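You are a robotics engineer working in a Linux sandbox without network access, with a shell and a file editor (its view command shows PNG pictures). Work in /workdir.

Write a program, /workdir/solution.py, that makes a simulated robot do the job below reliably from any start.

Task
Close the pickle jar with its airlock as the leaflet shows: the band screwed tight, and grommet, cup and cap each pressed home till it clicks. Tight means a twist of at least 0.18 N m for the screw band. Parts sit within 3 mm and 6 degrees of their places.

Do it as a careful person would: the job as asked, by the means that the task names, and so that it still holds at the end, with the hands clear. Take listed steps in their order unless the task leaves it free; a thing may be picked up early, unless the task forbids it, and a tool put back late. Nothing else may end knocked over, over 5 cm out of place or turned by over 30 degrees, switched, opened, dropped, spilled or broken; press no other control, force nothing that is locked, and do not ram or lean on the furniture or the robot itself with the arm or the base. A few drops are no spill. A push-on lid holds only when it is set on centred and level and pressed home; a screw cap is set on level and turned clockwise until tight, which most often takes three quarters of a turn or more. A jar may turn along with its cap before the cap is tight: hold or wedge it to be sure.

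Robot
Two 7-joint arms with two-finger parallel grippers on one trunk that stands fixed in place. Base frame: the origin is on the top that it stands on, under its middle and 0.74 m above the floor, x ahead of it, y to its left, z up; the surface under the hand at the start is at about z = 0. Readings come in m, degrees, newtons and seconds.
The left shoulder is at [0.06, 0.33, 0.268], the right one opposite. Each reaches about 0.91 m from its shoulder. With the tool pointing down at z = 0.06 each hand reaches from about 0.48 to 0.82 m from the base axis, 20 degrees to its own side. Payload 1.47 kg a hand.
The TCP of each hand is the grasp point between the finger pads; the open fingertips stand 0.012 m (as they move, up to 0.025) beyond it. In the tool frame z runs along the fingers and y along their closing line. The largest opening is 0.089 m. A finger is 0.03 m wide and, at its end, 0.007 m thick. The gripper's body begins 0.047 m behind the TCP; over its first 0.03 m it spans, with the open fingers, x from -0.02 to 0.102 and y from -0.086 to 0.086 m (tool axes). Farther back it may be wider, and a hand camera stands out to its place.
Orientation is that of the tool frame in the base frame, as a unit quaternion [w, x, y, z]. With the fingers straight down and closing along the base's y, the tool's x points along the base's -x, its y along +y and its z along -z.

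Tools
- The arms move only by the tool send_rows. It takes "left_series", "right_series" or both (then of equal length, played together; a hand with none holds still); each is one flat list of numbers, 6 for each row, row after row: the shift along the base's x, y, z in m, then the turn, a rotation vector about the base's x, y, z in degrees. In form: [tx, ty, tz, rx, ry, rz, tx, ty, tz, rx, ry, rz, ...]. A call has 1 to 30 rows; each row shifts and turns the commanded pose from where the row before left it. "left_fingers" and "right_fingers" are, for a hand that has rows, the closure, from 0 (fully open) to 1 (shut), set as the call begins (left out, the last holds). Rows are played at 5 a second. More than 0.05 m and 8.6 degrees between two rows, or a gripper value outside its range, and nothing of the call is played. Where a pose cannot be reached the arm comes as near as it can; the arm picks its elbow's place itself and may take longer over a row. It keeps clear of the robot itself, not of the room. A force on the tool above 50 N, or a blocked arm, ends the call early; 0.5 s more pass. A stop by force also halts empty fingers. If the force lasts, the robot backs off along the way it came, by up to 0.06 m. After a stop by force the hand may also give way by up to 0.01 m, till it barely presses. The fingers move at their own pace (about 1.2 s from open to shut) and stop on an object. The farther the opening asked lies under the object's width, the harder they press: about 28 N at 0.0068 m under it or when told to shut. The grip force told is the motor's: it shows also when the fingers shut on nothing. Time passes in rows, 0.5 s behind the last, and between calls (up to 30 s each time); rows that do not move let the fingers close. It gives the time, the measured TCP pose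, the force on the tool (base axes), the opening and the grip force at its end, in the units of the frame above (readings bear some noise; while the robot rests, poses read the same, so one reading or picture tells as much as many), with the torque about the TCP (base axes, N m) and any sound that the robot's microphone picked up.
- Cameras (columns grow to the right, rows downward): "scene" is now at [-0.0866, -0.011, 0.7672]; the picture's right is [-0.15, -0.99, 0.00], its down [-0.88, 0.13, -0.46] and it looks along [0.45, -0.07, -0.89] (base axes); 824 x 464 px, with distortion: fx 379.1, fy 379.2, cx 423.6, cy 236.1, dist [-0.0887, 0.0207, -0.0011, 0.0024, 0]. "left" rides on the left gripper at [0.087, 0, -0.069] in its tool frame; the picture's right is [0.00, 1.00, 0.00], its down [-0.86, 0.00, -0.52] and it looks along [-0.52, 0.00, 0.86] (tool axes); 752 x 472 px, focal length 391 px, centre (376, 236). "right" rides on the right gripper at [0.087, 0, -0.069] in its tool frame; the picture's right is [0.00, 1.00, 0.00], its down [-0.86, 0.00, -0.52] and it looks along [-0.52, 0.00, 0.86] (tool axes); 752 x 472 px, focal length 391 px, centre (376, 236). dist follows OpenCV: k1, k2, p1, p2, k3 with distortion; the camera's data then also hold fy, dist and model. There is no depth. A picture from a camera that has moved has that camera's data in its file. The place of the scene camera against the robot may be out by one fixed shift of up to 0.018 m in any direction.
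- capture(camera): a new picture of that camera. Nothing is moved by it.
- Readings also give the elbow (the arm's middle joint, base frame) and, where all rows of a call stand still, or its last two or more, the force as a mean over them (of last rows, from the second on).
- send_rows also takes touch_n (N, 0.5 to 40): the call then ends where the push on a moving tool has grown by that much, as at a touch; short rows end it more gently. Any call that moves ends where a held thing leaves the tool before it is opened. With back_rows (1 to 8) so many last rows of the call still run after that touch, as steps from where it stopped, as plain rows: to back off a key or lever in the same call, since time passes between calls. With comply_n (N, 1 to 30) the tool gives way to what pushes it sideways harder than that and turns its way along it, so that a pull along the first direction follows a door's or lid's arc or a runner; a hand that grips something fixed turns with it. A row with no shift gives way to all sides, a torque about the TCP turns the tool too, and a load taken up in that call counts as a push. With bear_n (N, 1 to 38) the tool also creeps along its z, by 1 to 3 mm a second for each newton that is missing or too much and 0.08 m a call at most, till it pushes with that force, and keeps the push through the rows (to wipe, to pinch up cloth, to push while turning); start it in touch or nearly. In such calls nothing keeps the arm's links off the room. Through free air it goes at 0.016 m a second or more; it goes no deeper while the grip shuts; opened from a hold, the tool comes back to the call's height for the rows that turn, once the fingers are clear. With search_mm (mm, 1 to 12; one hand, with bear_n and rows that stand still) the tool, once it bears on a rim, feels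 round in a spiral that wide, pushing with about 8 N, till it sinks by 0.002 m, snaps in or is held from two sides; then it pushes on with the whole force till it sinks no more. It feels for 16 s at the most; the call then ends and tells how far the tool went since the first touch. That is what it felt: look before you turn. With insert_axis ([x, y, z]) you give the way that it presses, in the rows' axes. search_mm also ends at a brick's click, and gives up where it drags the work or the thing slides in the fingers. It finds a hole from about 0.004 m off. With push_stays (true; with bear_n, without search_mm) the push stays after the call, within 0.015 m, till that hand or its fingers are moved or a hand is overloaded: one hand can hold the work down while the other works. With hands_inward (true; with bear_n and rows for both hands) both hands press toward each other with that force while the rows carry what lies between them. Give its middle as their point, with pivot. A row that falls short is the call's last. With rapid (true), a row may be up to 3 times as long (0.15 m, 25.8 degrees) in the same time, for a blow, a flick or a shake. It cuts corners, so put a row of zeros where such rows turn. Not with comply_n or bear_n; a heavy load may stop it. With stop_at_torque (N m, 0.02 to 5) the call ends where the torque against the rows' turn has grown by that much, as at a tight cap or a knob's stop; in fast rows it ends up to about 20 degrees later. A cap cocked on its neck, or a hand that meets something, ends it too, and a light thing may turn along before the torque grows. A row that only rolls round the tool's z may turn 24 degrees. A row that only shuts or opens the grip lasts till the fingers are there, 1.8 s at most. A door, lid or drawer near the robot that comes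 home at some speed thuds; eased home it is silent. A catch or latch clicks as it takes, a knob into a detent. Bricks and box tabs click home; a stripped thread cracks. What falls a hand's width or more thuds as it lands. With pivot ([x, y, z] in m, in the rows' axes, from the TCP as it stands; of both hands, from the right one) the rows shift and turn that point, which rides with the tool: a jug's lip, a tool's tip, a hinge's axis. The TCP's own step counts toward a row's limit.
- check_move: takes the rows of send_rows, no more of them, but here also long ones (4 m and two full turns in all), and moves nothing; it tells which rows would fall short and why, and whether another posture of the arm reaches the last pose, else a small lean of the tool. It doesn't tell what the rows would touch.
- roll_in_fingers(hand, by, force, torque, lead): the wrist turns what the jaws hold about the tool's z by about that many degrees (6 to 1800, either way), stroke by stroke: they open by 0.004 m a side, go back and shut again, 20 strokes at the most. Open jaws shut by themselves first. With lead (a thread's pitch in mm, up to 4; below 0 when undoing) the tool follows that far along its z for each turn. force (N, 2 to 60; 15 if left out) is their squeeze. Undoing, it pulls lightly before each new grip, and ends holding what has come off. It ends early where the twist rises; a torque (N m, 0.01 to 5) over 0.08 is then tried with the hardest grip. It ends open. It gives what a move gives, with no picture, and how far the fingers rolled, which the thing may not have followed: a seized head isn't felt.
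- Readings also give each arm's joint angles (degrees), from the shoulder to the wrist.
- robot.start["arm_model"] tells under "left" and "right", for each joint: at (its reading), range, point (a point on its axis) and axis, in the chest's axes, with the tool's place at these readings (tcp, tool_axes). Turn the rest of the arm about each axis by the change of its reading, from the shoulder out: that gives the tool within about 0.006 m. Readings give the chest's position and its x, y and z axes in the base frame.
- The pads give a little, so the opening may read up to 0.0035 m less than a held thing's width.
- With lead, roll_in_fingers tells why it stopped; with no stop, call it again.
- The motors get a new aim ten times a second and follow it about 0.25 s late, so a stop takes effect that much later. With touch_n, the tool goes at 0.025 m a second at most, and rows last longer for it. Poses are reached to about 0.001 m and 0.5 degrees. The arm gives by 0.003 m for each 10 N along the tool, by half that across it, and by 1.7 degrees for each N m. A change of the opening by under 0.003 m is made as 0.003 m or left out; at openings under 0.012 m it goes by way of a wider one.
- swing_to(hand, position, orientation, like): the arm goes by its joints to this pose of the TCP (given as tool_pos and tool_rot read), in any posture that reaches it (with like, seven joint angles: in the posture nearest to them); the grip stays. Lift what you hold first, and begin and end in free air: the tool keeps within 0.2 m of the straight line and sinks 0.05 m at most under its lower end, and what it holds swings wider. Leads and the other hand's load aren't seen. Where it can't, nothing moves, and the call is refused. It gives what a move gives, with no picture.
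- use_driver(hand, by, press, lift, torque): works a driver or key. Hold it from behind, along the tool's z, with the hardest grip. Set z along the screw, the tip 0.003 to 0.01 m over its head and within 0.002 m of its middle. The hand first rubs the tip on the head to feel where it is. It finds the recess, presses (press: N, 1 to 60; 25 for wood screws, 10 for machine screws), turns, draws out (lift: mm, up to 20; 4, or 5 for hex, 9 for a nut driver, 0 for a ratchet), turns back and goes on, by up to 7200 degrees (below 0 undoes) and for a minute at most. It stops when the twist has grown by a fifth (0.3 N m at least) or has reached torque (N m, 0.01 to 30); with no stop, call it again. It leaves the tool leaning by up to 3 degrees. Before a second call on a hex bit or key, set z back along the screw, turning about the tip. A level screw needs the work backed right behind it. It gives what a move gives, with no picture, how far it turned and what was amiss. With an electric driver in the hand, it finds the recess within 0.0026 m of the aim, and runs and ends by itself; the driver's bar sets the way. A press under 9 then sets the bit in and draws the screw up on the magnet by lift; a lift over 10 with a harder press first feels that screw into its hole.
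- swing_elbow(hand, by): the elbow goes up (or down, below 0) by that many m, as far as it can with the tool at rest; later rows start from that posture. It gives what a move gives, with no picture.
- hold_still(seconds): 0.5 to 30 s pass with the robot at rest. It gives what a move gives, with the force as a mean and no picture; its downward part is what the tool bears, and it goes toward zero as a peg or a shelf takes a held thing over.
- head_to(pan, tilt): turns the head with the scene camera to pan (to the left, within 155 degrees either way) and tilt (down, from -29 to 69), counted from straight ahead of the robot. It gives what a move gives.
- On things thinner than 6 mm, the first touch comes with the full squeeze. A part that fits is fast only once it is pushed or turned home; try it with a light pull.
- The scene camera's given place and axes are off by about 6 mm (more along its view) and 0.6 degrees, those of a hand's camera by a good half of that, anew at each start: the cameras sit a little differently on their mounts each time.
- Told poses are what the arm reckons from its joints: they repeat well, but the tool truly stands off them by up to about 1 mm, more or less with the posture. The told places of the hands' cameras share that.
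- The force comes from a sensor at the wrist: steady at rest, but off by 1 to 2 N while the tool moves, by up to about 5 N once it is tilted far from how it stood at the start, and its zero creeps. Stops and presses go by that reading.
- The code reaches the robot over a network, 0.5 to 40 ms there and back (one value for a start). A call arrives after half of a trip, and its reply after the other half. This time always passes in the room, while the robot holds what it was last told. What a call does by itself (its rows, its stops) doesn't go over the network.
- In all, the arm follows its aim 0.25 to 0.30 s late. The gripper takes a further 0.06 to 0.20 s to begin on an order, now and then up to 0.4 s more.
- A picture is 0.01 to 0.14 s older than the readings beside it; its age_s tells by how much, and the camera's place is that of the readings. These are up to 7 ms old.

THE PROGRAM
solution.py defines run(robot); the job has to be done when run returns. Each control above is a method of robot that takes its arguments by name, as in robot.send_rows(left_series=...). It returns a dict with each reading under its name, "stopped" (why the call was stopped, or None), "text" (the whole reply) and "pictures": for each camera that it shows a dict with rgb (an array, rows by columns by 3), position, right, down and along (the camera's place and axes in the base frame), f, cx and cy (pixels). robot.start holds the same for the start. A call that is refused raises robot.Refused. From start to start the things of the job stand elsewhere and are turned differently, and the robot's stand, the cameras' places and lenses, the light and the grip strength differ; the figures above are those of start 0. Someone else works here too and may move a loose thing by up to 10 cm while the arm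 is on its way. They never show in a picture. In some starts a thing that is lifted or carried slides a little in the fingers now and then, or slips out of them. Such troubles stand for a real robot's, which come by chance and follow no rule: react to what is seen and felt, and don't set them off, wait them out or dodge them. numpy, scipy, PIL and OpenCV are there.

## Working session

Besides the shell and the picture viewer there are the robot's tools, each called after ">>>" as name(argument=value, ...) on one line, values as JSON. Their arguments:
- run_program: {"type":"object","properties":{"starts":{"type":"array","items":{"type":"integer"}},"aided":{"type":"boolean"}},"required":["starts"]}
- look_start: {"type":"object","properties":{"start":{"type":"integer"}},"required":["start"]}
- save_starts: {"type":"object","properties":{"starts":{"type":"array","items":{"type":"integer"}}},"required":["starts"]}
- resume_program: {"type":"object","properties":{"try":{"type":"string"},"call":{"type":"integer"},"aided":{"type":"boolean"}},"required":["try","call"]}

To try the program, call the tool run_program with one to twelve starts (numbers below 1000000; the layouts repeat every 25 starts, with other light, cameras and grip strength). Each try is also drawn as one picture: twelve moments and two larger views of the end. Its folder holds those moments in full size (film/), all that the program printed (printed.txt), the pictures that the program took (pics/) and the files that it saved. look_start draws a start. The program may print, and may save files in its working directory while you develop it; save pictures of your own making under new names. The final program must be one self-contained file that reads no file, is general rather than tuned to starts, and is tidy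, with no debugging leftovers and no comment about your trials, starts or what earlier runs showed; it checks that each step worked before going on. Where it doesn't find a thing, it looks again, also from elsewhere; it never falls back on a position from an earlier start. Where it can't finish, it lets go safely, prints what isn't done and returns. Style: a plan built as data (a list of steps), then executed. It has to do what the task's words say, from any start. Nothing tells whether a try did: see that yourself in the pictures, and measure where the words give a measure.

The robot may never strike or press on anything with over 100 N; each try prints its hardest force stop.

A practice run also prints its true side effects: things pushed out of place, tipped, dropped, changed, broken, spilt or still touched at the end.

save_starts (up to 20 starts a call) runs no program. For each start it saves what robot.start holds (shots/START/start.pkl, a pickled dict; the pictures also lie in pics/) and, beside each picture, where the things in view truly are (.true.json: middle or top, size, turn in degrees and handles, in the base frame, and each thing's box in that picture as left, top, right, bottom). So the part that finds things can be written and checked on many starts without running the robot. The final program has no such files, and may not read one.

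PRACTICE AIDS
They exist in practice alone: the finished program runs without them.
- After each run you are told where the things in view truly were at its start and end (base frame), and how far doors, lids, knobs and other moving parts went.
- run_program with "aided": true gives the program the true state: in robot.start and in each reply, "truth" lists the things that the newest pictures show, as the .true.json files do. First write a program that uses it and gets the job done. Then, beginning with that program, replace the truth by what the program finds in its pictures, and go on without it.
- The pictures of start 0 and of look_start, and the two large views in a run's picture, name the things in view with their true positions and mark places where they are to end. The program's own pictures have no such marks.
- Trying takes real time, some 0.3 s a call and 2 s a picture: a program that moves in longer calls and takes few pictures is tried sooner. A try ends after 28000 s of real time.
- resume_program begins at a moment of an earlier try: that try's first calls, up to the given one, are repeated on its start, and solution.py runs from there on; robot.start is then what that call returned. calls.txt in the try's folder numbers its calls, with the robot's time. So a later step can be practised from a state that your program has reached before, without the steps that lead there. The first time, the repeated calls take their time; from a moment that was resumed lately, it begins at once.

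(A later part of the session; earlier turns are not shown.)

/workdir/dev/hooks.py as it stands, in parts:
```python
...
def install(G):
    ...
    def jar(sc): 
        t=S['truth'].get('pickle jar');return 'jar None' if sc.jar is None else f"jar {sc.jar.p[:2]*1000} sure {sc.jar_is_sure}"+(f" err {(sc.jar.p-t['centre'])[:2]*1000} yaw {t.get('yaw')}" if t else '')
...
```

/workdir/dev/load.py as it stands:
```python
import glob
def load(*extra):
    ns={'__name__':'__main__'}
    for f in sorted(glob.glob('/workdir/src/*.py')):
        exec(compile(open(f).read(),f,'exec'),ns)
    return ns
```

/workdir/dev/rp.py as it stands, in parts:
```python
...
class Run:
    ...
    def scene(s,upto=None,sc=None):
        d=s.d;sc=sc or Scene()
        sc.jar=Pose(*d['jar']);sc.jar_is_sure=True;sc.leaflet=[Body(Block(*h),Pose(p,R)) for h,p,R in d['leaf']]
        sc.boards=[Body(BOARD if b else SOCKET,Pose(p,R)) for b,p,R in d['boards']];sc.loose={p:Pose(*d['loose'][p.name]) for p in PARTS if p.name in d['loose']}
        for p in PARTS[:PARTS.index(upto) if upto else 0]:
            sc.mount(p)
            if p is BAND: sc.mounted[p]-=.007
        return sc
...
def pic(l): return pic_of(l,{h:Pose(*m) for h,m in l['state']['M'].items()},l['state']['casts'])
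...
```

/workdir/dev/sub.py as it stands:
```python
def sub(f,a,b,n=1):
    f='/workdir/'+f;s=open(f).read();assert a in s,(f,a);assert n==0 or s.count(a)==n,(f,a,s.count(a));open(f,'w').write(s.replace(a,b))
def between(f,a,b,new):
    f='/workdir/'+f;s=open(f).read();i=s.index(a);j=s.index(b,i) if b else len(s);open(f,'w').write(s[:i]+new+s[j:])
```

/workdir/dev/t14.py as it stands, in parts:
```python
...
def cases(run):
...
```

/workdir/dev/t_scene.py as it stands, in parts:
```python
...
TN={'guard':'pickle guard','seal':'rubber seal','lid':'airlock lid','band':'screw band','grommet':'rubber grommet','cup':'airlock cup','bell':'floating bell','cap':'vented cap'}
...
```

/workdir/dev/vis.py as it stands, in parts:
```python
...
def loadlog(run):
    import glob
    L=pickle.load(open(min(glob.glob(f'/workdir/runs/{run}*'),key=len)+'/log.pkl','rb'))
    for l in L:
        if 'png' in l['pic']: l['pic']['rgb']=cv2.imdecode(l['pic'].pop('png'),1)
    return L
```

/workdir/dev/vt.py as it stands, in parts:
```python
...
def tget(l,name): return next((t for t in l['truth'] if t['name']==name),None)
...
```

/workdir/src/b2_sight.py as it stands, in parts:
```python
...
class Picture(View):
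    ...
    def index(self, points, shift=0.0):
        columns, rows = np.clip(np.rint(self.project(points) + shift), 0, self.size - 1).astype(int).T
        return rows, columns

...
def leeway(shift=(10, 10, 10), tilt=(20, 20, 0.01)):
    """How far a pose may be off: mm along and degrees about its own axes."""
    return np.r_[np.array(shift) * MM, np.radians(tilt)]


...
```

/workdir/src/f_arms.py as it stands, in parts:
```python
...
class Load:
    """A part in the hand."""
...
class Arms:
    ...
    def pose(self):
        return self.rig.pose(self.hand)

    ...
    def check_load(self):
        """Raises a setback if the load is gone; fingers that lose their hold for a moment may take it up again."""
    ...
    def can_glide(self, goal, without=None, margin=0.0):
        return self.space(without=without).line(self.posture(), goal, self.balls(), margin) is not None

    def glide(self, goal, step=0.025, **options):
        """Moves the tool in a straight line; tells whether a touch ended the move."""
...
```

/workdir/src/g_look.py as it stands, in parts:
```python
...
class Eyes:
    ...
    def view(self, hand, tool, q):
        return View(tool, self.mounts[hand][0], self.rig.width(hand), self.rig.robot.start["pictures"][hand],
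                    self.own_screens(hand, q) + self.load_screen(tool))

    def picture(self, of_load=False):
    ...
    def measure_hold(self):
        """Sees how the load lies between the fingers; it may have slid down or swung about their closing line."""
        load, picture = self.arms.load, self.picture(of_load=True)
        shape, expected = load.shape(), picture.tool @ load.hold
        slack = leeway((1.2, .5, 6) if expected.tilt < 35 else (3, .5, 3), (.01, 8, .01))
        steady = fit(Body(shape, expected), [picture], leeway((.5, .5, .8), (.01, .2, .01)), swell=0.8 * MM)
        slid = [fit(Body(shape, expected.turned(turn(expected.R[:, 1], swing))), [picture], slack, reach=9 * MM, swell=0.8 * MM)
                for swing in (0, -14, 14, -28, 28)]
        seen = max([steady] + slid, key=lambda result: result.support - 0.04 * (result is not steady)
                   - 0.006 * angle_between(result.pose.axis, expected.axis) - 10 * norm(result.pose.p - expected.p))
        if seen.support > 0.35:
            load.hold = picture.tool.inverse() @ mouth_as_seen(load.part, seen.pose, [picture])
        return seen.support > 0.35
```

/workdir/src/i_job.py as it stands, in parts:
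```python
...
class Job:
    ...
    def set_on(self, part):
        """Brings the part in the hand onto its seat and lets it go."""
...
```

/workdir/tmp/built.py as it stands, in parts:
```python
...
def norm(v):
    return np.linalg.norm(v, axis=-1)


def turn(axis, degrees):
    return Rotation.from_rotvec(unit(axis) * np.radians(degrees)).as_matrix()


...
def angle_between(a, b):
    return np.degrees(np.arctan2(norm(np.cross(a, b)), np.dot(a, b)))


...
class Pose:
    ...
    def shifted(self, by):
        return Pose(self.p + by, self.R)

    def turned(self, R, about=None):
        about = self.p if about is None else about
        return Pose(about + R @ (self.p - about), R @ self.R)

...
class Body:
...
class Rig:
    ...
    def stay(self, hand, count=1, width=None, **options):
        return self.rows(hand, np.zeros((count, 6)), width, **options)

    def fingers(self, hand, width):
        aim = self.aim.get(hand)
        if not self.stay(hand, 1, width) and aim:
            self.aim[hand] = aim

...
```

```bash
cd /workdir/dev; cat > t16.py <<'E'
from rp import *
import glob,t14,os
f='/workdir/tmp/holds.pkl'
def cases2(run):
    out=[];prev=None
    for l in loadlog(run):
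        if l['tag'].endswith('measure_hold'):
            st=l['state'];part=next(p for p in PARTS if p.name==st['load'][0]);ld=Load(part,Pose(*st['load'][1]),*st['load'][2:])
            if 'set_on' in l['tag']: ld.hold=prev
            prev=ld.hold;t=tget(l,TN[part.name])
            if t: out.append((run[2:3]+run[9:],l['call'],part,ld,pic(l),t))
    return out
def measure(load,picture,sw,pr):
    shape,expected=load.shape(),picture.tool@load.hold
    slack=leeway((pr,.5,6) if expected.tilt<35 else (4,.5,4),(.01,8,.01))
    steady=fit(Body(shape,expected),[picture],leeway((.5,.5,.8),(.01,.2,.01)),swell=.8*MM)
    slid=[fit(Body(shape,expected.turned(turn(expected.R[:,1],a))),[picture],slack,reach=9*MM,swell=sw*shape.radius) for a in (0,-14,14,-28,28)]
    return max([steady]+slid,key=lambda r:r.support-.04*(r is not steady)-.006*angle_between(r.pose.axis,expected.axis)-10*norm(r.pose.p-expected.p))
V=((.04,1.2),(.012,2.5),(.005,2.5));E=[]
for run in [g.split('/')[-1] for g in sorted(glob.glob('/workdir/runs/03[56]_*'))][int(sys.argv[1])::2]:
    for s,call,part,load,p,t in (t14.cases(run) if '035' in run else cases2(run)):
        R=[measure(load,p,*v) for v in V];e=[norm(r.pose.p-t['centre'])*1000 for r in R];a=[min(abs(r.pose.tilt-t['tilt']),abs(180-r.pose.tilt-t['tilt'])) for r in R];E.append(e+a)
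        if max(e)>2.6 or max(a)>5: print(s,call,part.name,np.array(e),np.array(a))
print('rms',np.sqrt((np.array(E)**2).mean(0))*10,len(E))
E
time (OMP_NUM_THREADS=1 python t16.py 0 & OMP_NUM_THREADS=1 python t16.py 1; wait)
```

```text
11 534 seal [4.8 3.5 2.6] [0.9 1.6 1.6]
15 115 lid [2.8 1.7 1.5] [1.1 0.9 0.8]
15 274 cup [4.2 2.6 2.2] [22.5 13.2 12.7]
15 318 bell [3.7 4.2 4.3] [0.7 0.7 0.7]
15 328 bell [4.3 3.9 3.9] [3. 3. 3.]
5 463 cap [1.4 2.8 4.1] [4.1 4.  4.1]
rms [11.6 11.7 11.9 20.  13.6 13.6] 181
16 149 band [2.8 2.8 2.8] [0.1 0.1 0.1]
16 159 band [3. 3. 3.] [0.8 0.8 0.8]
6 353 bell [0.9 3.1 0.4] [3.4 3.4 2. ]
621 38 guard [5.  2.7 1.8] [0.6 0.8 0.8]
621 47 guard [3.  0.6 1.7] [0.7 0.3 0.5]
621 59 guard [5.9 0.7 1.2] [2.2 3.4 1.8]
rms [10.6  9.4  9.4 10.2  9.9  9.8] 195
real	1m0.078s
user	1m53.079s
sys	0m1.204s
```

```bash
cd /workdir && cat > /tmp/e1.py <<'E'
import sys;sys.path.insert(0,'/workdir/dev')
from sub import *
sub('src/g_look.py','''leeway((1.2, .5, 6) if expected.tilt < 35 else (3, .5, 3), (.01, 8, .01))''','''leeway((2.5, .5, 6) if expected.tilt < 35 else (4, .5, 4), (.01, 8, .01))''')
sub('src/g_look.py','''[picture], slack, reach=9 * MM, swell=0.8 * MM)
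                for swing in (0, -14, 14, -28, 28)]''','''[picture], slack, reach=9 * MM,
                    swell=0.008 * shape.radius) for swing in (0, -14, 14, -28, 28)]''')
E
python /tmp/e1.py; cat dev/solution_dev.py; cat > dev/solution_drop.py <<'E'
import sys
sys.path.insert(0,'/workdir/dev')
import numpy as np,hooks,load
G=load.load()
_run=hooks.install(G)
def prepare(G,S):
    Job,turn,UP=G['Job'],G['turn'],G['UP'];set_on=Job.set_on;done=set();st={}
    S['limit']=1300
    def dropping(self,part):
        if 'rng' not in st:
            st['rng']=np.random.default_rng(int(self.rig.robot.start['pictures']['left']['rgb'].sum()));st['which']=set(st['rng'].choice(8,4,replace=False))
        rng=st['rng'];arms=self.arms
        if part not in done and G['PARTS'].index(part) in st['which']:
            done.add(part);here=arms.pose();f=rng.choice([rng.uniform(0,1),1.0],p=[.75,.25]);a=rng.uniform(-45,45)
            goal=here.shifted((self.scene.jar.p-here.p)*[1,1,0]*f+rng.normal(0,.006,3)*[1,1,0])
            for g in(goal.turned(turn(goal.R[:,1],a)),goal.turned(turn(goal.R[:,1],a/2)),goal,here.turned(turn(goal.R[:,1],a)),here):
                if arms.can_glide(g,margin=.005): arms.glide(g);break
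            self.rig.fingers(self.hand,arms.load.width+.006);self.rig.stay(self.hand,5)
            G['print']('DROP',part.name,'f %.1f a %.0f'%(f,a));arms.check_load()
        return set_on(self,part)
    Job.set_on=dropping
def run(robot): _run(robot,prepare)
E
cp dev/solution_drop.py solution.py; sed -i "s/print('\\\\n'.join(NOTE\[:4\]+NOTE\[4:\]\[-3:\]))/print('\\\\n'.join([n.replace('Setback while trying to ','') for n in NOTE if 'slipped' not in n and 'DROP' not in n and 'tight at' not in n][-4:]))/" dev/hooks.py; tail -3 dev/hooks.py
```

```text
import sys
sys.path.insert(0,'/workdir/dev')
from load import load
import hooks
run=hooks.install(load())
            pickle.dump(LOG,open('log.pkl','wb'));OUT.close()
            print('\n'.join([n.replace('Setback while trying to ','') for n in NOTE if 'slipped' not in n and 'DROP' not in n and 'tight at' not in n][-4:]))
    return run
```

>>> run_program(starts=[1000,1001,1003,1004,1007,1009,1014,1018,1020,1022], aided=true)

```text
start 1000: the program ran to its end; ended at 419 s after 213 calls; force stops 0; side effects: none; picture: runs/037_start1000/film.png
truly, at the start (base frame, m): pickle jar middle [0.244, -0.091, 0.07], turned -93.0 degrees; pickle guard middle [0.195, 0.051, 0.021], turned -165.0 degrees; rubber seal middle [0.224, 0.114, 0.014], turned -84.0 degrees; airlock lid middle [0.216, 0.193, 0.019], turned -84.0 degrees; screw band middle [0.208, 0.275, 0.019], turned -84.0 degrees; rubber grommet middle [0.175, -0.224, 0.019], turned -173.0 degrees; airlock cup middle [0.263, -0.328, 0.019], turned -28.0 degrees; airlock leaflet middle [0.494, -0.074, 0.133], turned -104.0 degrees; lid board middle [0.22, 0.153, 0.005], turned -84.0 degrees
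truly, at the end (base frame, m): pickle jar middle [0.244, -0.091, 0.07], turned -93.0 degrees; pickle guard middle [0.244, -0.091, 0.127], turned 36.0 degrees; rubber seal middle [0.301, -0.042, 0.023], turned 160.0 degrees; airlock lid middle [0.216, 0.195, 0.019], turned -84.0 degrees; floating bell middle [0.182, -0.39, 0.026], turned -90.0 degrees; screw band middle [0.208, 0.275, 0.019], turned -84.0 degrees; rubber grommet middle [0.175, -0.224, 0.019], turned -173.0 degrees; airlock cup middle [0.263, -0.328, 0.019], turned -28.0 degrees; vented cap middle [0.264, -0.434, 0.007], turned 2.0 degrees
[187] set the seal on: no hand can get at the seal
[196] set the seal on: no hand can get at the seal
[207] set the seal on: no hand can get at the seal
[213] Not done: set the seal on; set the lid on; set the band on; screw the band tight; set the grommet on; press the grommet home; set the cup on; press th

start 1001: the program ran to its end; ended at 329 s after 183 calls; force stops 0; side effects: none; picture: runs/037_start1001/film.png
truly, at the start (base frame, m): pickle jar middle [0.169, 0.104, 0.07], turned 92.0 degrees; pickle guard middle [0.2, 0.262, 0.021], turned 148.0 degrees; rubber seal middle [0.212, 0.354, 0.014], turned -93.0 degrees; airlock lid middle [0.216, 0.434, 0.019], turned -93.0 degrees; floating bell middle [0.182, -0.19, 0.026], turned -90.0 degrees; screw band middle [0.22, 0.516, 0.019], turned -93.0 degrees; rubber grommet middle [0.212, -0.037, 0.019], turned 170.0 degrees; airlock cup middle [0.291, -0.064, 0.019], turned 170.0 degrees; vented cap middle [0.195, -0.32, 0.015], turned 122.0 degrees; airlock leaflet middle [0.515, 0.138, 0.133], turned -78.0 degrees; airlock board middle [0.182, -0.155, 0.012], turned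 -90.0 degrees; lid board middle [0.214, 0.394, 0.005], turned -93.0 degrees
truly, at the end (base frame, m): 
[160] set the seal on: no hand can get at the seal
[169] set the seal on: no hand can get at the seal
[178] set the seal on: no hand can get at the seal
[183] Not done: set the seal on; set the lid on; set the band on; screw the band tight; set the grommet on; press the grommet home; set the cup on; press th

start 1003: the program ran to its end; ended at 1015 s after 558 calls; force stops 0; side effects: none; picture: runs/037_start1003/film.png
truly, at the start (base frame, m): pickle jar middle [0.325, -0.195, 0.07], turned 156.0 degrees; pickle guard middle [0.206, -0.102, 0.021], turned 8.0 degrees; rubber seal middle [0.232, 0.015, 0.014], turned -90.0 degrees; airlock lid middle [0.232, 0.095, 0.019], turned -90.0 degrees; floating bell middle [0.242, -0.481, 0.026], turned -90.0 degrees; screw band middle [0.232, 0.177, 0.019], turned -90.0 degrees; rubber grommet middle [0.297, -0.427, 0.009], turned -37.0 degrees; airlock cup middle [0.272, -0.353, 0.029], turned 40.0 degrees; vented cap middle [0.248, -0.609, 0.015], turned -99.0 degrees; airlock leaflet middle [0.539, -0.274, 0.133], turned -96.0 degrees; lid board middle [0.232, 0.055, 0.005], turned -90.0 degrees
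truly, at the end (base frame, m): pickle jar middle [0.325, -0.195, 0.07], turned 156.0 degrees; airlock lid middle [0.325, -0.194, 0.148], turned -130.0 degrees; floating bell middle [0.327, -0.193, 0.194], turned -1.0 degrees; screw band middle [0.325, -0.195, 0.139], turned 140.0 degrees; rubber grommet middle [0.325, -0.194, 0.158], turned 1.0 degrees; airlock cup middle [0.325, -0.194, 0.18], turned -70.0 degrees; vented cap middle [0.325, -0.194, 0.211], turned -30.0 degrees
[398] set the bell on: the bell does not go down on its seat
[411] set the bell on: the bell does not go down on its seat
[558] The jar is closed with its airlock.

start 1004: the program ran to its end; ended at 849 s after 462 calls; force stops 0; side effects: none; picture: runs/037_start1004/film.png
truly, at the start (base frame, m): pickle jar middle [0.272, -0.146, 0.07], turned 172.0 degrees; pickle guard middle [0.193, -0.02, 0.019], turned 72.0 degrees; rubber seal middle [0.278, 0.016, 0.014], turned 94.0 degrees; airlock lid middle [0.247, 0.16, 0.019], turned -93.0 degrees; floating bell middle [0.232, -0.44, 0.026], turned -90.0 degrees; screw band middle [0.251, 0.242, 0.019], turned -93.0 degrees; rubber grommet middle [0.342, -0.321, 0.009], turned 173.0 degrees; airlock cup middle [0.311, -0.407, 0.019], turned -122.0 degrees; vented cap middle [0.3, -0.557, 0.007], turned 113.0 degrees; airlock leaflet middle [0.547, -0.079, 0.133], turned -89.0 degrees; airlock board middle [0.232, -0.405, 0.012], turned -90.0 degrees; lid board middle [0.245, 0.12, 0.005], turned -93.0 degrees
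truly, at the end (base frame, m): pickle jar middle [0.272, -0.146, 0.07], turned 172.0 degrees; airlock lid middle [0.272, -0.146, 0.148], turned -159.0 degrees; floating bell middle [0.232, -0.44, 0.026], turned -90.0 degrees; screw band middle [0.272, -0.146, 0.139], turned 55.0 degrees; rubber grommet middle [0.272, -0.146, 0.158], turned -148.0 degrees; airlock cup middle [0.175, -0.334, 0.019], turned -178.0 degrees; vented cap middle [0.3, -0.557, 0.007], turned 113.0 degrees
truly, parts that move: vacuum jar lid turns from 0 (shut) to 100 (open) degrees: 0 at the start, 0 to 0 on the way, 0 at the end
[368] set the cup on: no hand can get at the cup
[415] set the cup on: no hand can get at the cup
[458] set the cup on: no hand can get at the cup
[462] Not done: set the cup on; press the cup home; set the bell on; set the cap on; press the cap home; look the airlock over

start 1007: the program ran to its end; ended at 532 s after 296 calls; force stops 0; side effects: pj grommet is still touched; picture: runs/037_start1007/film.png
truly, at the start (base frame, m): pickle jar middle [0.205, -0.142, 0.07], turned -92.0 degrees; pickle guard middle [0.214, -0.015, 0.021], turned 0.0 degrees; rubber seal middle [0.198, 0.068, 0.014], turned -98.0 degrees; airlock lid middle [0.21, 0.147, 0.019], turned -98.0 degrees; floating bell middle [0.182, -0.44, 0.026], turned -90.0 degrees; screw band middle [0.221, 0.228, 0.019], turned -98.0 degrees; rubber grommet middle [0.266, -0.404, 0.009], turned 166.0 degrees; airlock cup middle [0.255, -0.345, 0.019], turned -78.0 degrees; vented cap middle [0.222, -0.561, 0.013], turned -61.0 degrees; airlock leaflet middle [0.49, -0.051, 0.133], turned -95.0 degrees; lid board middle [0.204, 0.107, 0.005], turned -98.0 degrees
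truly, at the end (base frame, m): pickle jar middle [0.204, -0.143, 0.07], turned -92.0 degrees; airlock lid middle [0.204, -0.142, 0.148], turned -82.0 degrees; floating bell middle [0.182, -0.44, 0.026], turned -90.0 degrees; screw band middle [0.204, -0.143, 0.139], turned 58.0 degrees; rubber grommet middle [-0.291, -0.533, 0.329], turned -20.0 degrees; airlock cup middle [0.255, -0.345, 0.019], turned -78.0 degrees; vented cap middle [0.222, -0.561, 0.013], turned -61.0 degrees
truly, parts that move: vacuum pump knob slides from 0 (shut) to 30 (open) mm: -0 at the start, -0 to -0 on the way, -0 at the end; vacuum jar lid turns from 0 (shut) to 100 (open) degrees: 0 at the start, 0 to 0 on the way, 0 at the end
[293] set the grommet on: there is no place to lay the grommet
[293] set the grommet on: there is no place to lay the grommet
[293] While finishing: there is no place to lay the grommet
[296] Not done: set the grommet on; press the grommet home; set the cup on; press the cup home; set the bell on; set the cap on; press the cap home; look th

start 1009: the program ran to its end; ended at 378 s after 187 calls; force stops 0; side effects: none; picture: runs/037_start1009/film.png
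truly, at the start (base frame, m): pickle jar middle [0.233, -0.171, 0.07], turned -90.0 degrees; pickle guard middle [0.253, -0.021, 0.021], turned 57.0 degrees; rubber seal middle [0.254, 0.076, 0.014], turned -84.0 degrees; airlock lid middle [0.245, 0.156, 0.019], turned -84.0 degrees; screw band middle [0.236, 0.237, 0.019], turned -84.0 degrees; rubber grommet middle [0.34, -0.276, 0.009], turned 19.0 degrees; airlock cup middle [0.297, -0.329, 0.022], turned -5.0 degrees; airlock leaflet middle [0.521, -0.178, 0.133], turned -99.0 degrees; airlock board middle [0.228, -0.403, 0.012], turned -90.0 degrees; lid board middle [0.249, 0.116, 0.005], turned -84.0 degrees
truly, at the end (base frame, m): pickle jar middle [0.233, -0.171, 0.07], turned -90.0 degrees; pickle guard middle [0.233, -0.17, 0.127], turned 40.0 degrees; rubber seal middle [0.282, -0.247, 0.01], turned -31.0 degrees; airlock lid middle [0.245, 0.156, 0.019], turned -84.0 degrees; floating bell middle [0.228, -0.438, 0.026], turned -90.0 degrees; screw band middle [0.236, 0.237, 0.019], turned -84.0 degrees; rubber grommet middle [0.4, 0.12, 0.009], turned 51.0 degrees; airlock cup middle [0.38, 0.219, 0.019], turned 30.0 degrees; vented cap middle [0.224, -0.547, 0.017], turned -23.0 degrees
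[164] set the seal on: no hand can get at the seal
[172] set the seal on: no hand can get at the seal
[180] set the seal on: no hand can get at the seal
[187] Not done: set the seal on; set the lid on; set the band on; screw the band tight; set the grommet on; press the grommet home; set the cup on; press th

start 1014: the program ran to its end; ended at 858 s after 454 calls; force stops 0; side effects: none; picture: runs/037_start1014/film.png
truly, at the start (base frame, m): pickle jar middle [0.238, -0.165, 0.07], turned 89.0 degrees; pickle guard middle [0.146, -0.04, 0.017], turned 147.0 degrees; rubber seal middle [0.194, 0.077, 0.014], turned -88.0 degrees; airlock lid middle [0.192, 0.157, 0.019], turned -88.0 degrees; screw band middle [0.189, 0.239, 0.019], turned -88.0 degrees; rubber grommet middle [0.301, -0.312, 0.01], turned -42.0 degrees; airlock cup middle [0.281, -0.341, 0.019], turned -22.0 degrees; airlock leaflet middle [0.473, -0.061, 0.133], turned -105.0 degrees; airlock board middle [0.182, -0.405, 0.012], turned -90.0 degrees; lid board middle [0.193, 0.117, 0.005], turned -88.0 degrees
truly, at the end (base frame, m): pickle jar middle [0.238, -0.165, 0.07], turned 89.0 degrees; pickle guard middle [0.239, -0.165, 0.127], turned 145.0 degrees; rubber seal middle [0.238, -0.165, 0.139], turned -118.0 degrees; airlock lid middle [0.32, -0.162, 0.009], turned -30.0 degrees; screw band middle [0.189, 0.239, 0.019], turned -88.0 degrees; rubber grommet middle [0.301, -0.312, 0.01], turned -42.0 degrees; airlock cup middle [0.281, -0.341, 0.019], turned -22.0 degrees; vented cap middle [0.172, -0.569, 0.015], turned -113.0 degrees
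[363] set the lid on: the lid is not to be seen
[407] set the lid on: the lid is not to be seen
[449] set the lid on: the lid is not to be seen
[454] Not done: set the lid on; set the band on; screw the band tight; set the grommet on; press the grommet home; set the cup on; press the cup home; set t

start 1018: the program ran to its end; ended at 301 s after 171 calls; force stops 0; side effects: none; picture: runs/037_start1018/film.png
truly, at the start (base frame, m): pickle jar middle [0.243, -0.153, 0.07], turned -81.0 degrees; pickle guard middle [0.227, -0.047, 0.021], turned 15.0 degrees; rubber seal middle [0.248, 0.064, 0.014], turned -89.0 degrees; airlock lid middle [0.247, 0.144, 0.019], turned -89.0 degrees; floating bell middle [0.17, -0.338, 0.01], turned -85.0 degrees; screw band middle [0.246, 0.226, 0.019], turned -89.0 degrees; rubber grommet middle [0.226, -0.341, 0.019], turned 101.0 degrees; airlock cup middle [0.312, -0.339, 0.019], turned -174.0 degrees; vented cap middle [0.24, -0.56, 0.017], turned 139.0 degrees; airlock leaflet middle [0.516, -0.035, 0.133], turned -92.0 degrees; lid board middle [0.247, 0.104, 0.005], turned -89.0 degrees; airlock board middle [0.232, -0.405, 0.012], turned -90.0 degrees
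truly, at the end (base frame, m): pickle jar middle [0.243, -0.153, 0.07], turned -81.0 degrees; pickle guard middle [0.242, -0.154, 0.127], turned -6.0 degrees; rubber seal middle [0.243, -0.153, 0.139], turned -97.0 degrees; airlock lid middle [0.068, -0.049, 0.009], turned 72.0 degrees; floating bell middle [0.17, -0.338, 0.01], turned -85.0 degrees; screw band middle [0.246, 0.226, 0.019], turned -89.0 degrees; rubber grommet middle [0.226, -0.341, 0.019], turned 101.0 degrees; airlock cup middle [0.312, -0.339, 0.019], turned -174.0 degrees; vented cap middle [0.24, -0.56, 0.017], turned 139.0 degrees
[152] set the lid on: no hand can get at the lid
[157] set the lid on: no hand can get at the lid
[163] set the lid on: no hand can get at the lid
[171] Not done: set the lid on; set the band on; screw the band tight; set the grommet on; press the grommet home; set the cup on; press the cup home; set t

start 1020: the program ran to its end; ended at 340 s after 175 calls; force stops 0; side effects: none; picture: runs/037_start1020/film.png
truly, at the start (base frame, m): pickle jar middle [0.276, -0.212, 0.07], turned -98.0 degrees; pickle guard middle [0.207, -0.086, 0.021], turned -133.0 degrees; rubber seal middle [0.281, -0.042, 0.014], turned 180.0 degrees; airlock lid middle [0.239, 0.094, 0.019], turned -89.0 degrees; floating bell middle [0.232, -0.49, 0.026], turned -90.0 degrees; screw band middle [0.237, 0.176, 0.019], turned -89.0 degrees; rubber grommet middle [0.267, -0.338, 0.019], turned -91.0 degrees; airlock cup middle [0.316, -0.394, 0.019], turned 123.0 degrees; vented cap middle [0.265, -0.616, 0.013], turned -176.0 degrees; airlock leaflet middle [0.494, -0.102, 0.133], turned -91.0 degrees; lid board middle [0.24, 0.054, 0.005], turned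 -89.0 degrees; airlock board middle [0.232, -0.455, 0.012], turned -90.0 degrees
truly, at the end (base frame, m): pickle jar middle [0.276, -0.212, 0.07], turned -98.0 degrees; pickle guard middle [0.276, -0.213, 0.127], turned -170.0 degrees; rubber seal middle [0.36, -0.204, 0.004], turned -20.0 degrees; airlock lid middle [0.239, 0.094, 0.019], turned -89.0 degrees; screw band middle [0.237, 0.176, 0.019], turned -89.0 degrees; rubber grommet middle [0.267, -0.338, 0.019], turned -91.0 degrees; airlock cup middle [0.316, -0.394, 0.019], turned 123.0 degrees; vented cap middle [0.265, -0.616, 0.013], turned -176.0 degrees
[146] set the seal on: no hand can get at the seal
[157] set the seal on: no hand can get at the seal
[168] set the seal on: no hand can get at the seal
[175] Not done: set the seal on; set the lid on; set the band on; screw the band tight; set the grommet on; press the grommet home; set the cup on; press th

start 1022: the program ran to its end; ended at 704 s after 381 calls; force stops 0; side effects: none; picture: runs/037_start1022/film.png
truly, at the start (base frame, m): pickle jar middle [0.333, -0.143, 0.07], turned 85.0 degrees; pickle guard middle [0.275, -0.034, 0.021], turned -65.0 degrees; rubber seal middle [0.253, 0.057, 0.014], turned -87.0 degrees; airlock lid middle [0.249, 0.136, 0.019], turned -87.0 degrees; floating bell middle [0.237, -0.431, 0.026], turned -91.0 degrees; screw band middle [0.244, 0.218, 0.019], turned -87.0 degrees; rubber grommet middle [0.314, -0.371, 0.009], turned 1.0 degrees; airlock cup middle [0.244, -0.267, 0.029], turned -46.0 degrees; vented cap middle [0.236, -0.506, 0.017], turned -91.0 degrees; airlock leaflet middle [0.554, -0.183, 0.133], turned -85.0 degrees; lid board middle [0.251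, 0.097, 0.005], turned -87.0 degrees; airlock board middle [0.238, -0.396, 0.012], turned -91.0 degrees
truly, at the end (base frame, m): 
[362] set the grommet on: no hand can get at the grommet
[370] set the grommet on: no hand can get at the grommet
[377] set the grommet on: no hand can get at the grommet
[381] Not done: set the grommet on; press the grommet home; set the cup on; press the cup home; set the bell on; set the cap on; press the cap home; look th
```

```bash
cd /workdir; ls; wc -l src/*.py; ls runs | tail -15; cat build.sh
```

```text
build.sh
dev
pics
runs
shots
solution.py
src
start0
tab.py
tmp
   215 src/a_geom.py
   197 src/b1_shapes.py
   236 src/b2_sight.py
    56 src/b3_things.py
   179 src/c_space.py
    96 src/d_rig.py
   313 src/e_scene.py
   122 src/f_arms.py
   190 src/g_look.py
   190 src/h_grasp.py
   376 src/i_job.py
  2170 total
036_start20
036_start21
036_start22
036_start23
036_start24
037_start1000
037_start1001
037_start1003
037_start1004
037_start1007
037_start1009
037_start1014
037_start1018
037_start1020
037_start1022
#!/bin/bash
cat /workdir/src/*.py > /workdir/tmp/built.py && python3 -c "import ast;ast.parse(open('/workdir/tmp/built.py').read())" && cp /workdir/tmp/built.py /workdir/solution.py && wc -l /workdir/solution.py
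```

```bash
cd /workdir; cat src/h_grasp.py
```

```text
# ----------------------------------------------------------------------------------------------
# Choosing how to take a part, so that it can also be set on the jar
# ----------------------------------------------------------------------------------------------
HOVER = 0.055      # how far over its grasp the hand stops to look
LET_GO = 0.005     # how much the fingers open to let go
SPINS = range(0, 360, 15)


@dataclass
class Grasp:
    tool: Pose      # in the part's axes
    width: float
    cost: float


@dataclass
class Pick:
    cost: float
    hand: str
    grasp: Grasp
    pose: Pose          # the part's, turned about its axis to suit the grasp
    opening: float
    posture: np.ndarray


def grasps(part, lean):
    """Ways to hold a part with the fingers leaning from its axis by some degrees, the firmest first."""
    shape, R, found = part.shape, turn(EY, lean) @ TOOL_DOWN, {}
    for rank, (bottom, top, radius) in enumerate(part.grips):
        width, wall = 2 * radius * MM, np.outer(np.arange(bottom + .1, top, .2) * MM - shape.height / 2, UP)
        tip, balls = fingertip(width), hand_balls(width + 3 * MM)
        for anchor, aside, deep in product(wall[::-30], (0, -6, 6, -11, 11), (2.5, 4, 5.5, 7, 8.5, 10, 11.5, 14, 17)):
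            tool = Pose(anchor - R @ [aside * MM, 0, tip - deep * MM], R)
            x, _, z = tool.to_local(wall).T
            held = (np.abs(x) < 13 * MM) & (z < tip - MM) & (z > tip - 28 * MM)
            length, key = 0.2 * held.sum(), (rank, *np.round(tool.p / (1.2 * MM)))
            if length < min(4.5, 0.55 * (top - bottom)) or key in found:
                continue
            if (shape.distance(tool.to_world(balls[:, :3])) - balls[:, 3]).min() > 1.2 * MM:
                wanted = min(top - bottom, max(9, 0.33 * (top - bottom)))
                cost = 0.8 * rank + 2 * max(0, 1 - length / wanted) + 30 * abs(x[held].mean())
                found[key] = Grasp(tool, width, cost + 3 * norm(wall[held].mean(0) - shape.middle))
    return sorted(found.values(), key=lambda grasp: grasp.cost)


def way_off(tool):
    """The way along the pads that is nearest to straight up."""
    return unit(UP - tool.R[2, 1] * tool.R[:, 1])


class Planner:
    def __init__(self, arms):
        self.arms, self.rig, self.scene = arms, arms.rig, arms.scene

    def fall(self, part, tool, width, grace=0.0):
        """How far above its seat a part must be let go for the fingers to stay off the jar; None if too far."""
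        balls = np.vstack([finger_balls(w) for w in np.linspace(part.squeeze * width, width + LET_GO, 2 + 3 * (part.squeeze < .5))]
                          + [BODY_BALLS])
        falls = np.arange(0, part.may_fall + grace + 1e-6, 0.4 * MM if part.may_fall < 0.005 else MM)
        points = (self.scene.on_jar(part.seat) @ tool).to_world(balls[:, :3]) + falls[:, None, None] * UP
        gaps = np.min([body.distance(points) - balls[:, 3] for body in self.scene.stack()], (0, 2))
        clear = np.flatnonzero(gaps < 0.9 * MM).max(initial=-1) + 1
        return falls[clear] if clear < len(falls) else None

    def ways_onto(self, hand, place, tool, rise, balls, spins=SPINS[::2]):
        """Cost, pose and first posture of the ways to bring a tool, given in a place's axes, down on that place."""
        space, found = self.arms.space(hand), []
        for spin in spins:
            goal = place.turned(turn(UP, spin)) @ tool
            way = space.way_down(goal, rise * UP, balls, self.rig.posture(hand))
            if way:
                found.append((way[0], goal, way[1]))
        return sorted(found, key=first)

    def placings(self, hand, part, tool, width, fall=0.0):
        balls = hand_balls(width + LET_GO)
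        return self.ways_onto(hand, self.scene.on_jar(part.seat + fall), tool, part.sinks - fall + 0.025, balls)

    def clear_grasps(self, part, pose, lean, handicap):
        """For each turn about a part's axis, the best grasp with room round it: cost, grasp, part's pose, opening."""
        poses = [level_crosswise(pose) @ Pose(np.zeros(3), turn(UP, spin)) for spin in SPINS]
        R = turn(EY, lean) @ TOOL_DOWN
        poses = [p for p in poses if (p.R @ R)[2, 2] < -0.25 and abs(p.R[2, 1]) < 0.6]
        if not poses:
            return []
        near = [body for body in self.scene.obstacles(part) if body.distance(pose.p) < 0.2]
        space = Space(self.arms.hand, [body.distance for body in near], PARKED)
        best = [(np.inf,)] * len(poses)
        rated = [(grasp.cost + extra, grasp) for grasp in grasps(part, lean) if (extra := handicap(grasp)) is not None]
        for rating, grasp in sorted(rated, key=first)[:100]:
            if all(rating >= entry[0] for entry in best):
                break
            tools = [p @ grasp.tool for p in poses]
            closed = finger_balls(part.squeeze * grasp.width)
            shut_gaps = space.gap(np.array([tool.to_world(closed[:, :3]) for tool in tools]), closed[:, 3])
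            for spare in (0.009, 0.005, 0.003) if shut_gaps.max() > 2 * MM else ():
                balls = hand_balls(grasp.width + 2 * spare)
                gaps = space.gap(np.array([tool.to_world(balls[:, :3]) for tool in tools]), balls[:, 3])
                for k, gap in enumerate(np.minimum(gaps, shut_gaps)):
                    cost = rating + 100 * max(0, 0.005 - gap) + 60 * (0.009 - spare)
                    if gap > 2 * MM and cost < best[k][0]:
                        best[k] = cost, grasp, poses[k], grasp.width + 2 * spare
        return [entry for entry in best if len(entry) > 1]

    def picks(self, part, pose, handicap, sequel):
        """Ways to pick a part up, the best first.

        `handicap(grasp)` and `sequel(hand, grasp, pose)` are the costs of what is to follow, or None if it can't.
        """
        def awkwardness(lean):
            return 1.5 * (lean != 0) + (lean / 64) ** 2 + (min(abs(abs(lean) - pose.tilt), 90) / 64) ** 2

        found, spaces = [], {hand: self.arms.space(hand) for hand in HANDS}
        for lean in sorted(range(-165, 181, 15), key=awkwardness):
            if found and awkwardness(lean) + 0.9 > min(pick.cost for pick in found):
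                break
            for cost, grasp, spun, opening in self.clear_grasps(part, pose, lean, handicap):
                tool = spun @ grasp.tool
                for hand, space in spaces.items():
                    way = space.way_down(tool, HOVER * way_off(tool), hand_balls(opening), self.rig.posture(hand), [.04] * 2)
                    after = sequel(hand, grasp, spun) if way else None
                    if after is not None:
                        total = awkwardness(lean) + cost + way[0] + after + 0.2 * (hand != self.arms.hand)
                        found.append(Pick(total, hand, grasp, spun, opening, way[1]))
        return sorted(found, key=lambda pick: pick.cost)

    def picks_for_jar(self, part, pose):
        known = {}

        def handicap(grasp):
            fall = self.fall(part, grasp.tool, grasp.width)
            return None if fall is None else 30 * fall

        def sequel(hand, grasp, _):
            key = hand, grasp.tool.R.tobytes()
            if key not in known:
                known[key] = self.placings(hand, part, grasp.tool, grasp.width, self.fall(part, grasp.tool, grasp.width))
            return known[key][0][0] if known[key] else None

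        return self.picks(part, pose, handicap, sequel)

    def layings(self, hand, part, tool, width):
        """Cost, pose and first posture of ways to lay a part on a free spot, as nearly at rest as may be."""
        space, balls = self.arms.space(hand), hand_balls(width + LET_GO)
        spots = np.array(list(product(np.arange(0.14, 0.5, 0.02), np.arange(-0.5, 0.51, 0.02), [0.008])))
        room = np.min([body.distance(spots) for body in self.scene.obstacles(part)], 0)
        reach = np.array([norm((spots - SHOULDER[side])[:, :2]) for side in HANDS])
        merit, places = 20 * np.minimum(room, 0.09) - np.abs(reach - 0.38).max(0), []
        for _ in range(5):
            places.append(spots[merit.argmax()] * [1, 1, 0])
            merit[norm(spots - places[-1]) < 0.08] = -np.inf
        for off in range(0, 91, 15):
            found = []
            for tilt in {sign * (part.rests + more) for sign in (1, -1) for more in (off, -off)}:
                lying = Pose(np.zeros(3), turn(tool.R[:, 1], tilt))
                lift = MM - Body(part.shape, lying).hull()[:, 2].min()
                low = ((lying @ tool).to_world(balls[:, :3])[:, 2] - balls[:, 3]).min()
                if low + lift > -0.004:
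                    held = lying.shifted(max(lift, 3 * MM - low) * UP) @ tool
                    found += [way for place in places for way in self.ways_onto(hand, standing(place), held, 0.06, balls)
                              if space.tool_gap(way[1], balls) > 2 * MM]
            if found:
                return sorted(found, key=first)
        return []

    def picks_for_table(self, part, pose):
        """Ways to pick up a part that can't go on the jar as it lies, so as to lay it down better."""
        def handicap(grasp):
            lean = angle_between(grasp.tool.axis, -UP)
            return max(0, abs(lean - part.rests) - 50) / 10

        return self.picks(part, pose, handicap, lambda hand, grasp, _: 0.0)

    def sweep(self, hand, q, opening):
        """How far, up to 170 degrees, a hand can turn clockwise where it is."""
        space, balls, pose = self.arms.space(hand), hand_balls(opening), tool_pose(hand, q)
        for angle in range(10, 180, 10):
            moved = space.line(q, pose.turned(turn(UP, -angle)), balls, 0.008)
            if not moved or not within_limits(moved[0], np.radians(6)):
                return angle - 10
            q = moved[0]
        return 170

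    def strokes(self, hand, part, tool, opening):
        """Ways down on a part on the jar, those that leave most room for turning it first."""
        ways = self.ways_onto(hand, self.scene.on_jar(self.scene.mounted[part]), tool, 0.04, hand_balls(opening))
        sweeps = [self.sweep(hand, q, opening) for *_, q in ways]
        return sorted([(cost + 250 / sweep, goal, q) for (cost, goal, q), sweep in zip(ways, sweeps) if sweep > 50], key=first)
```

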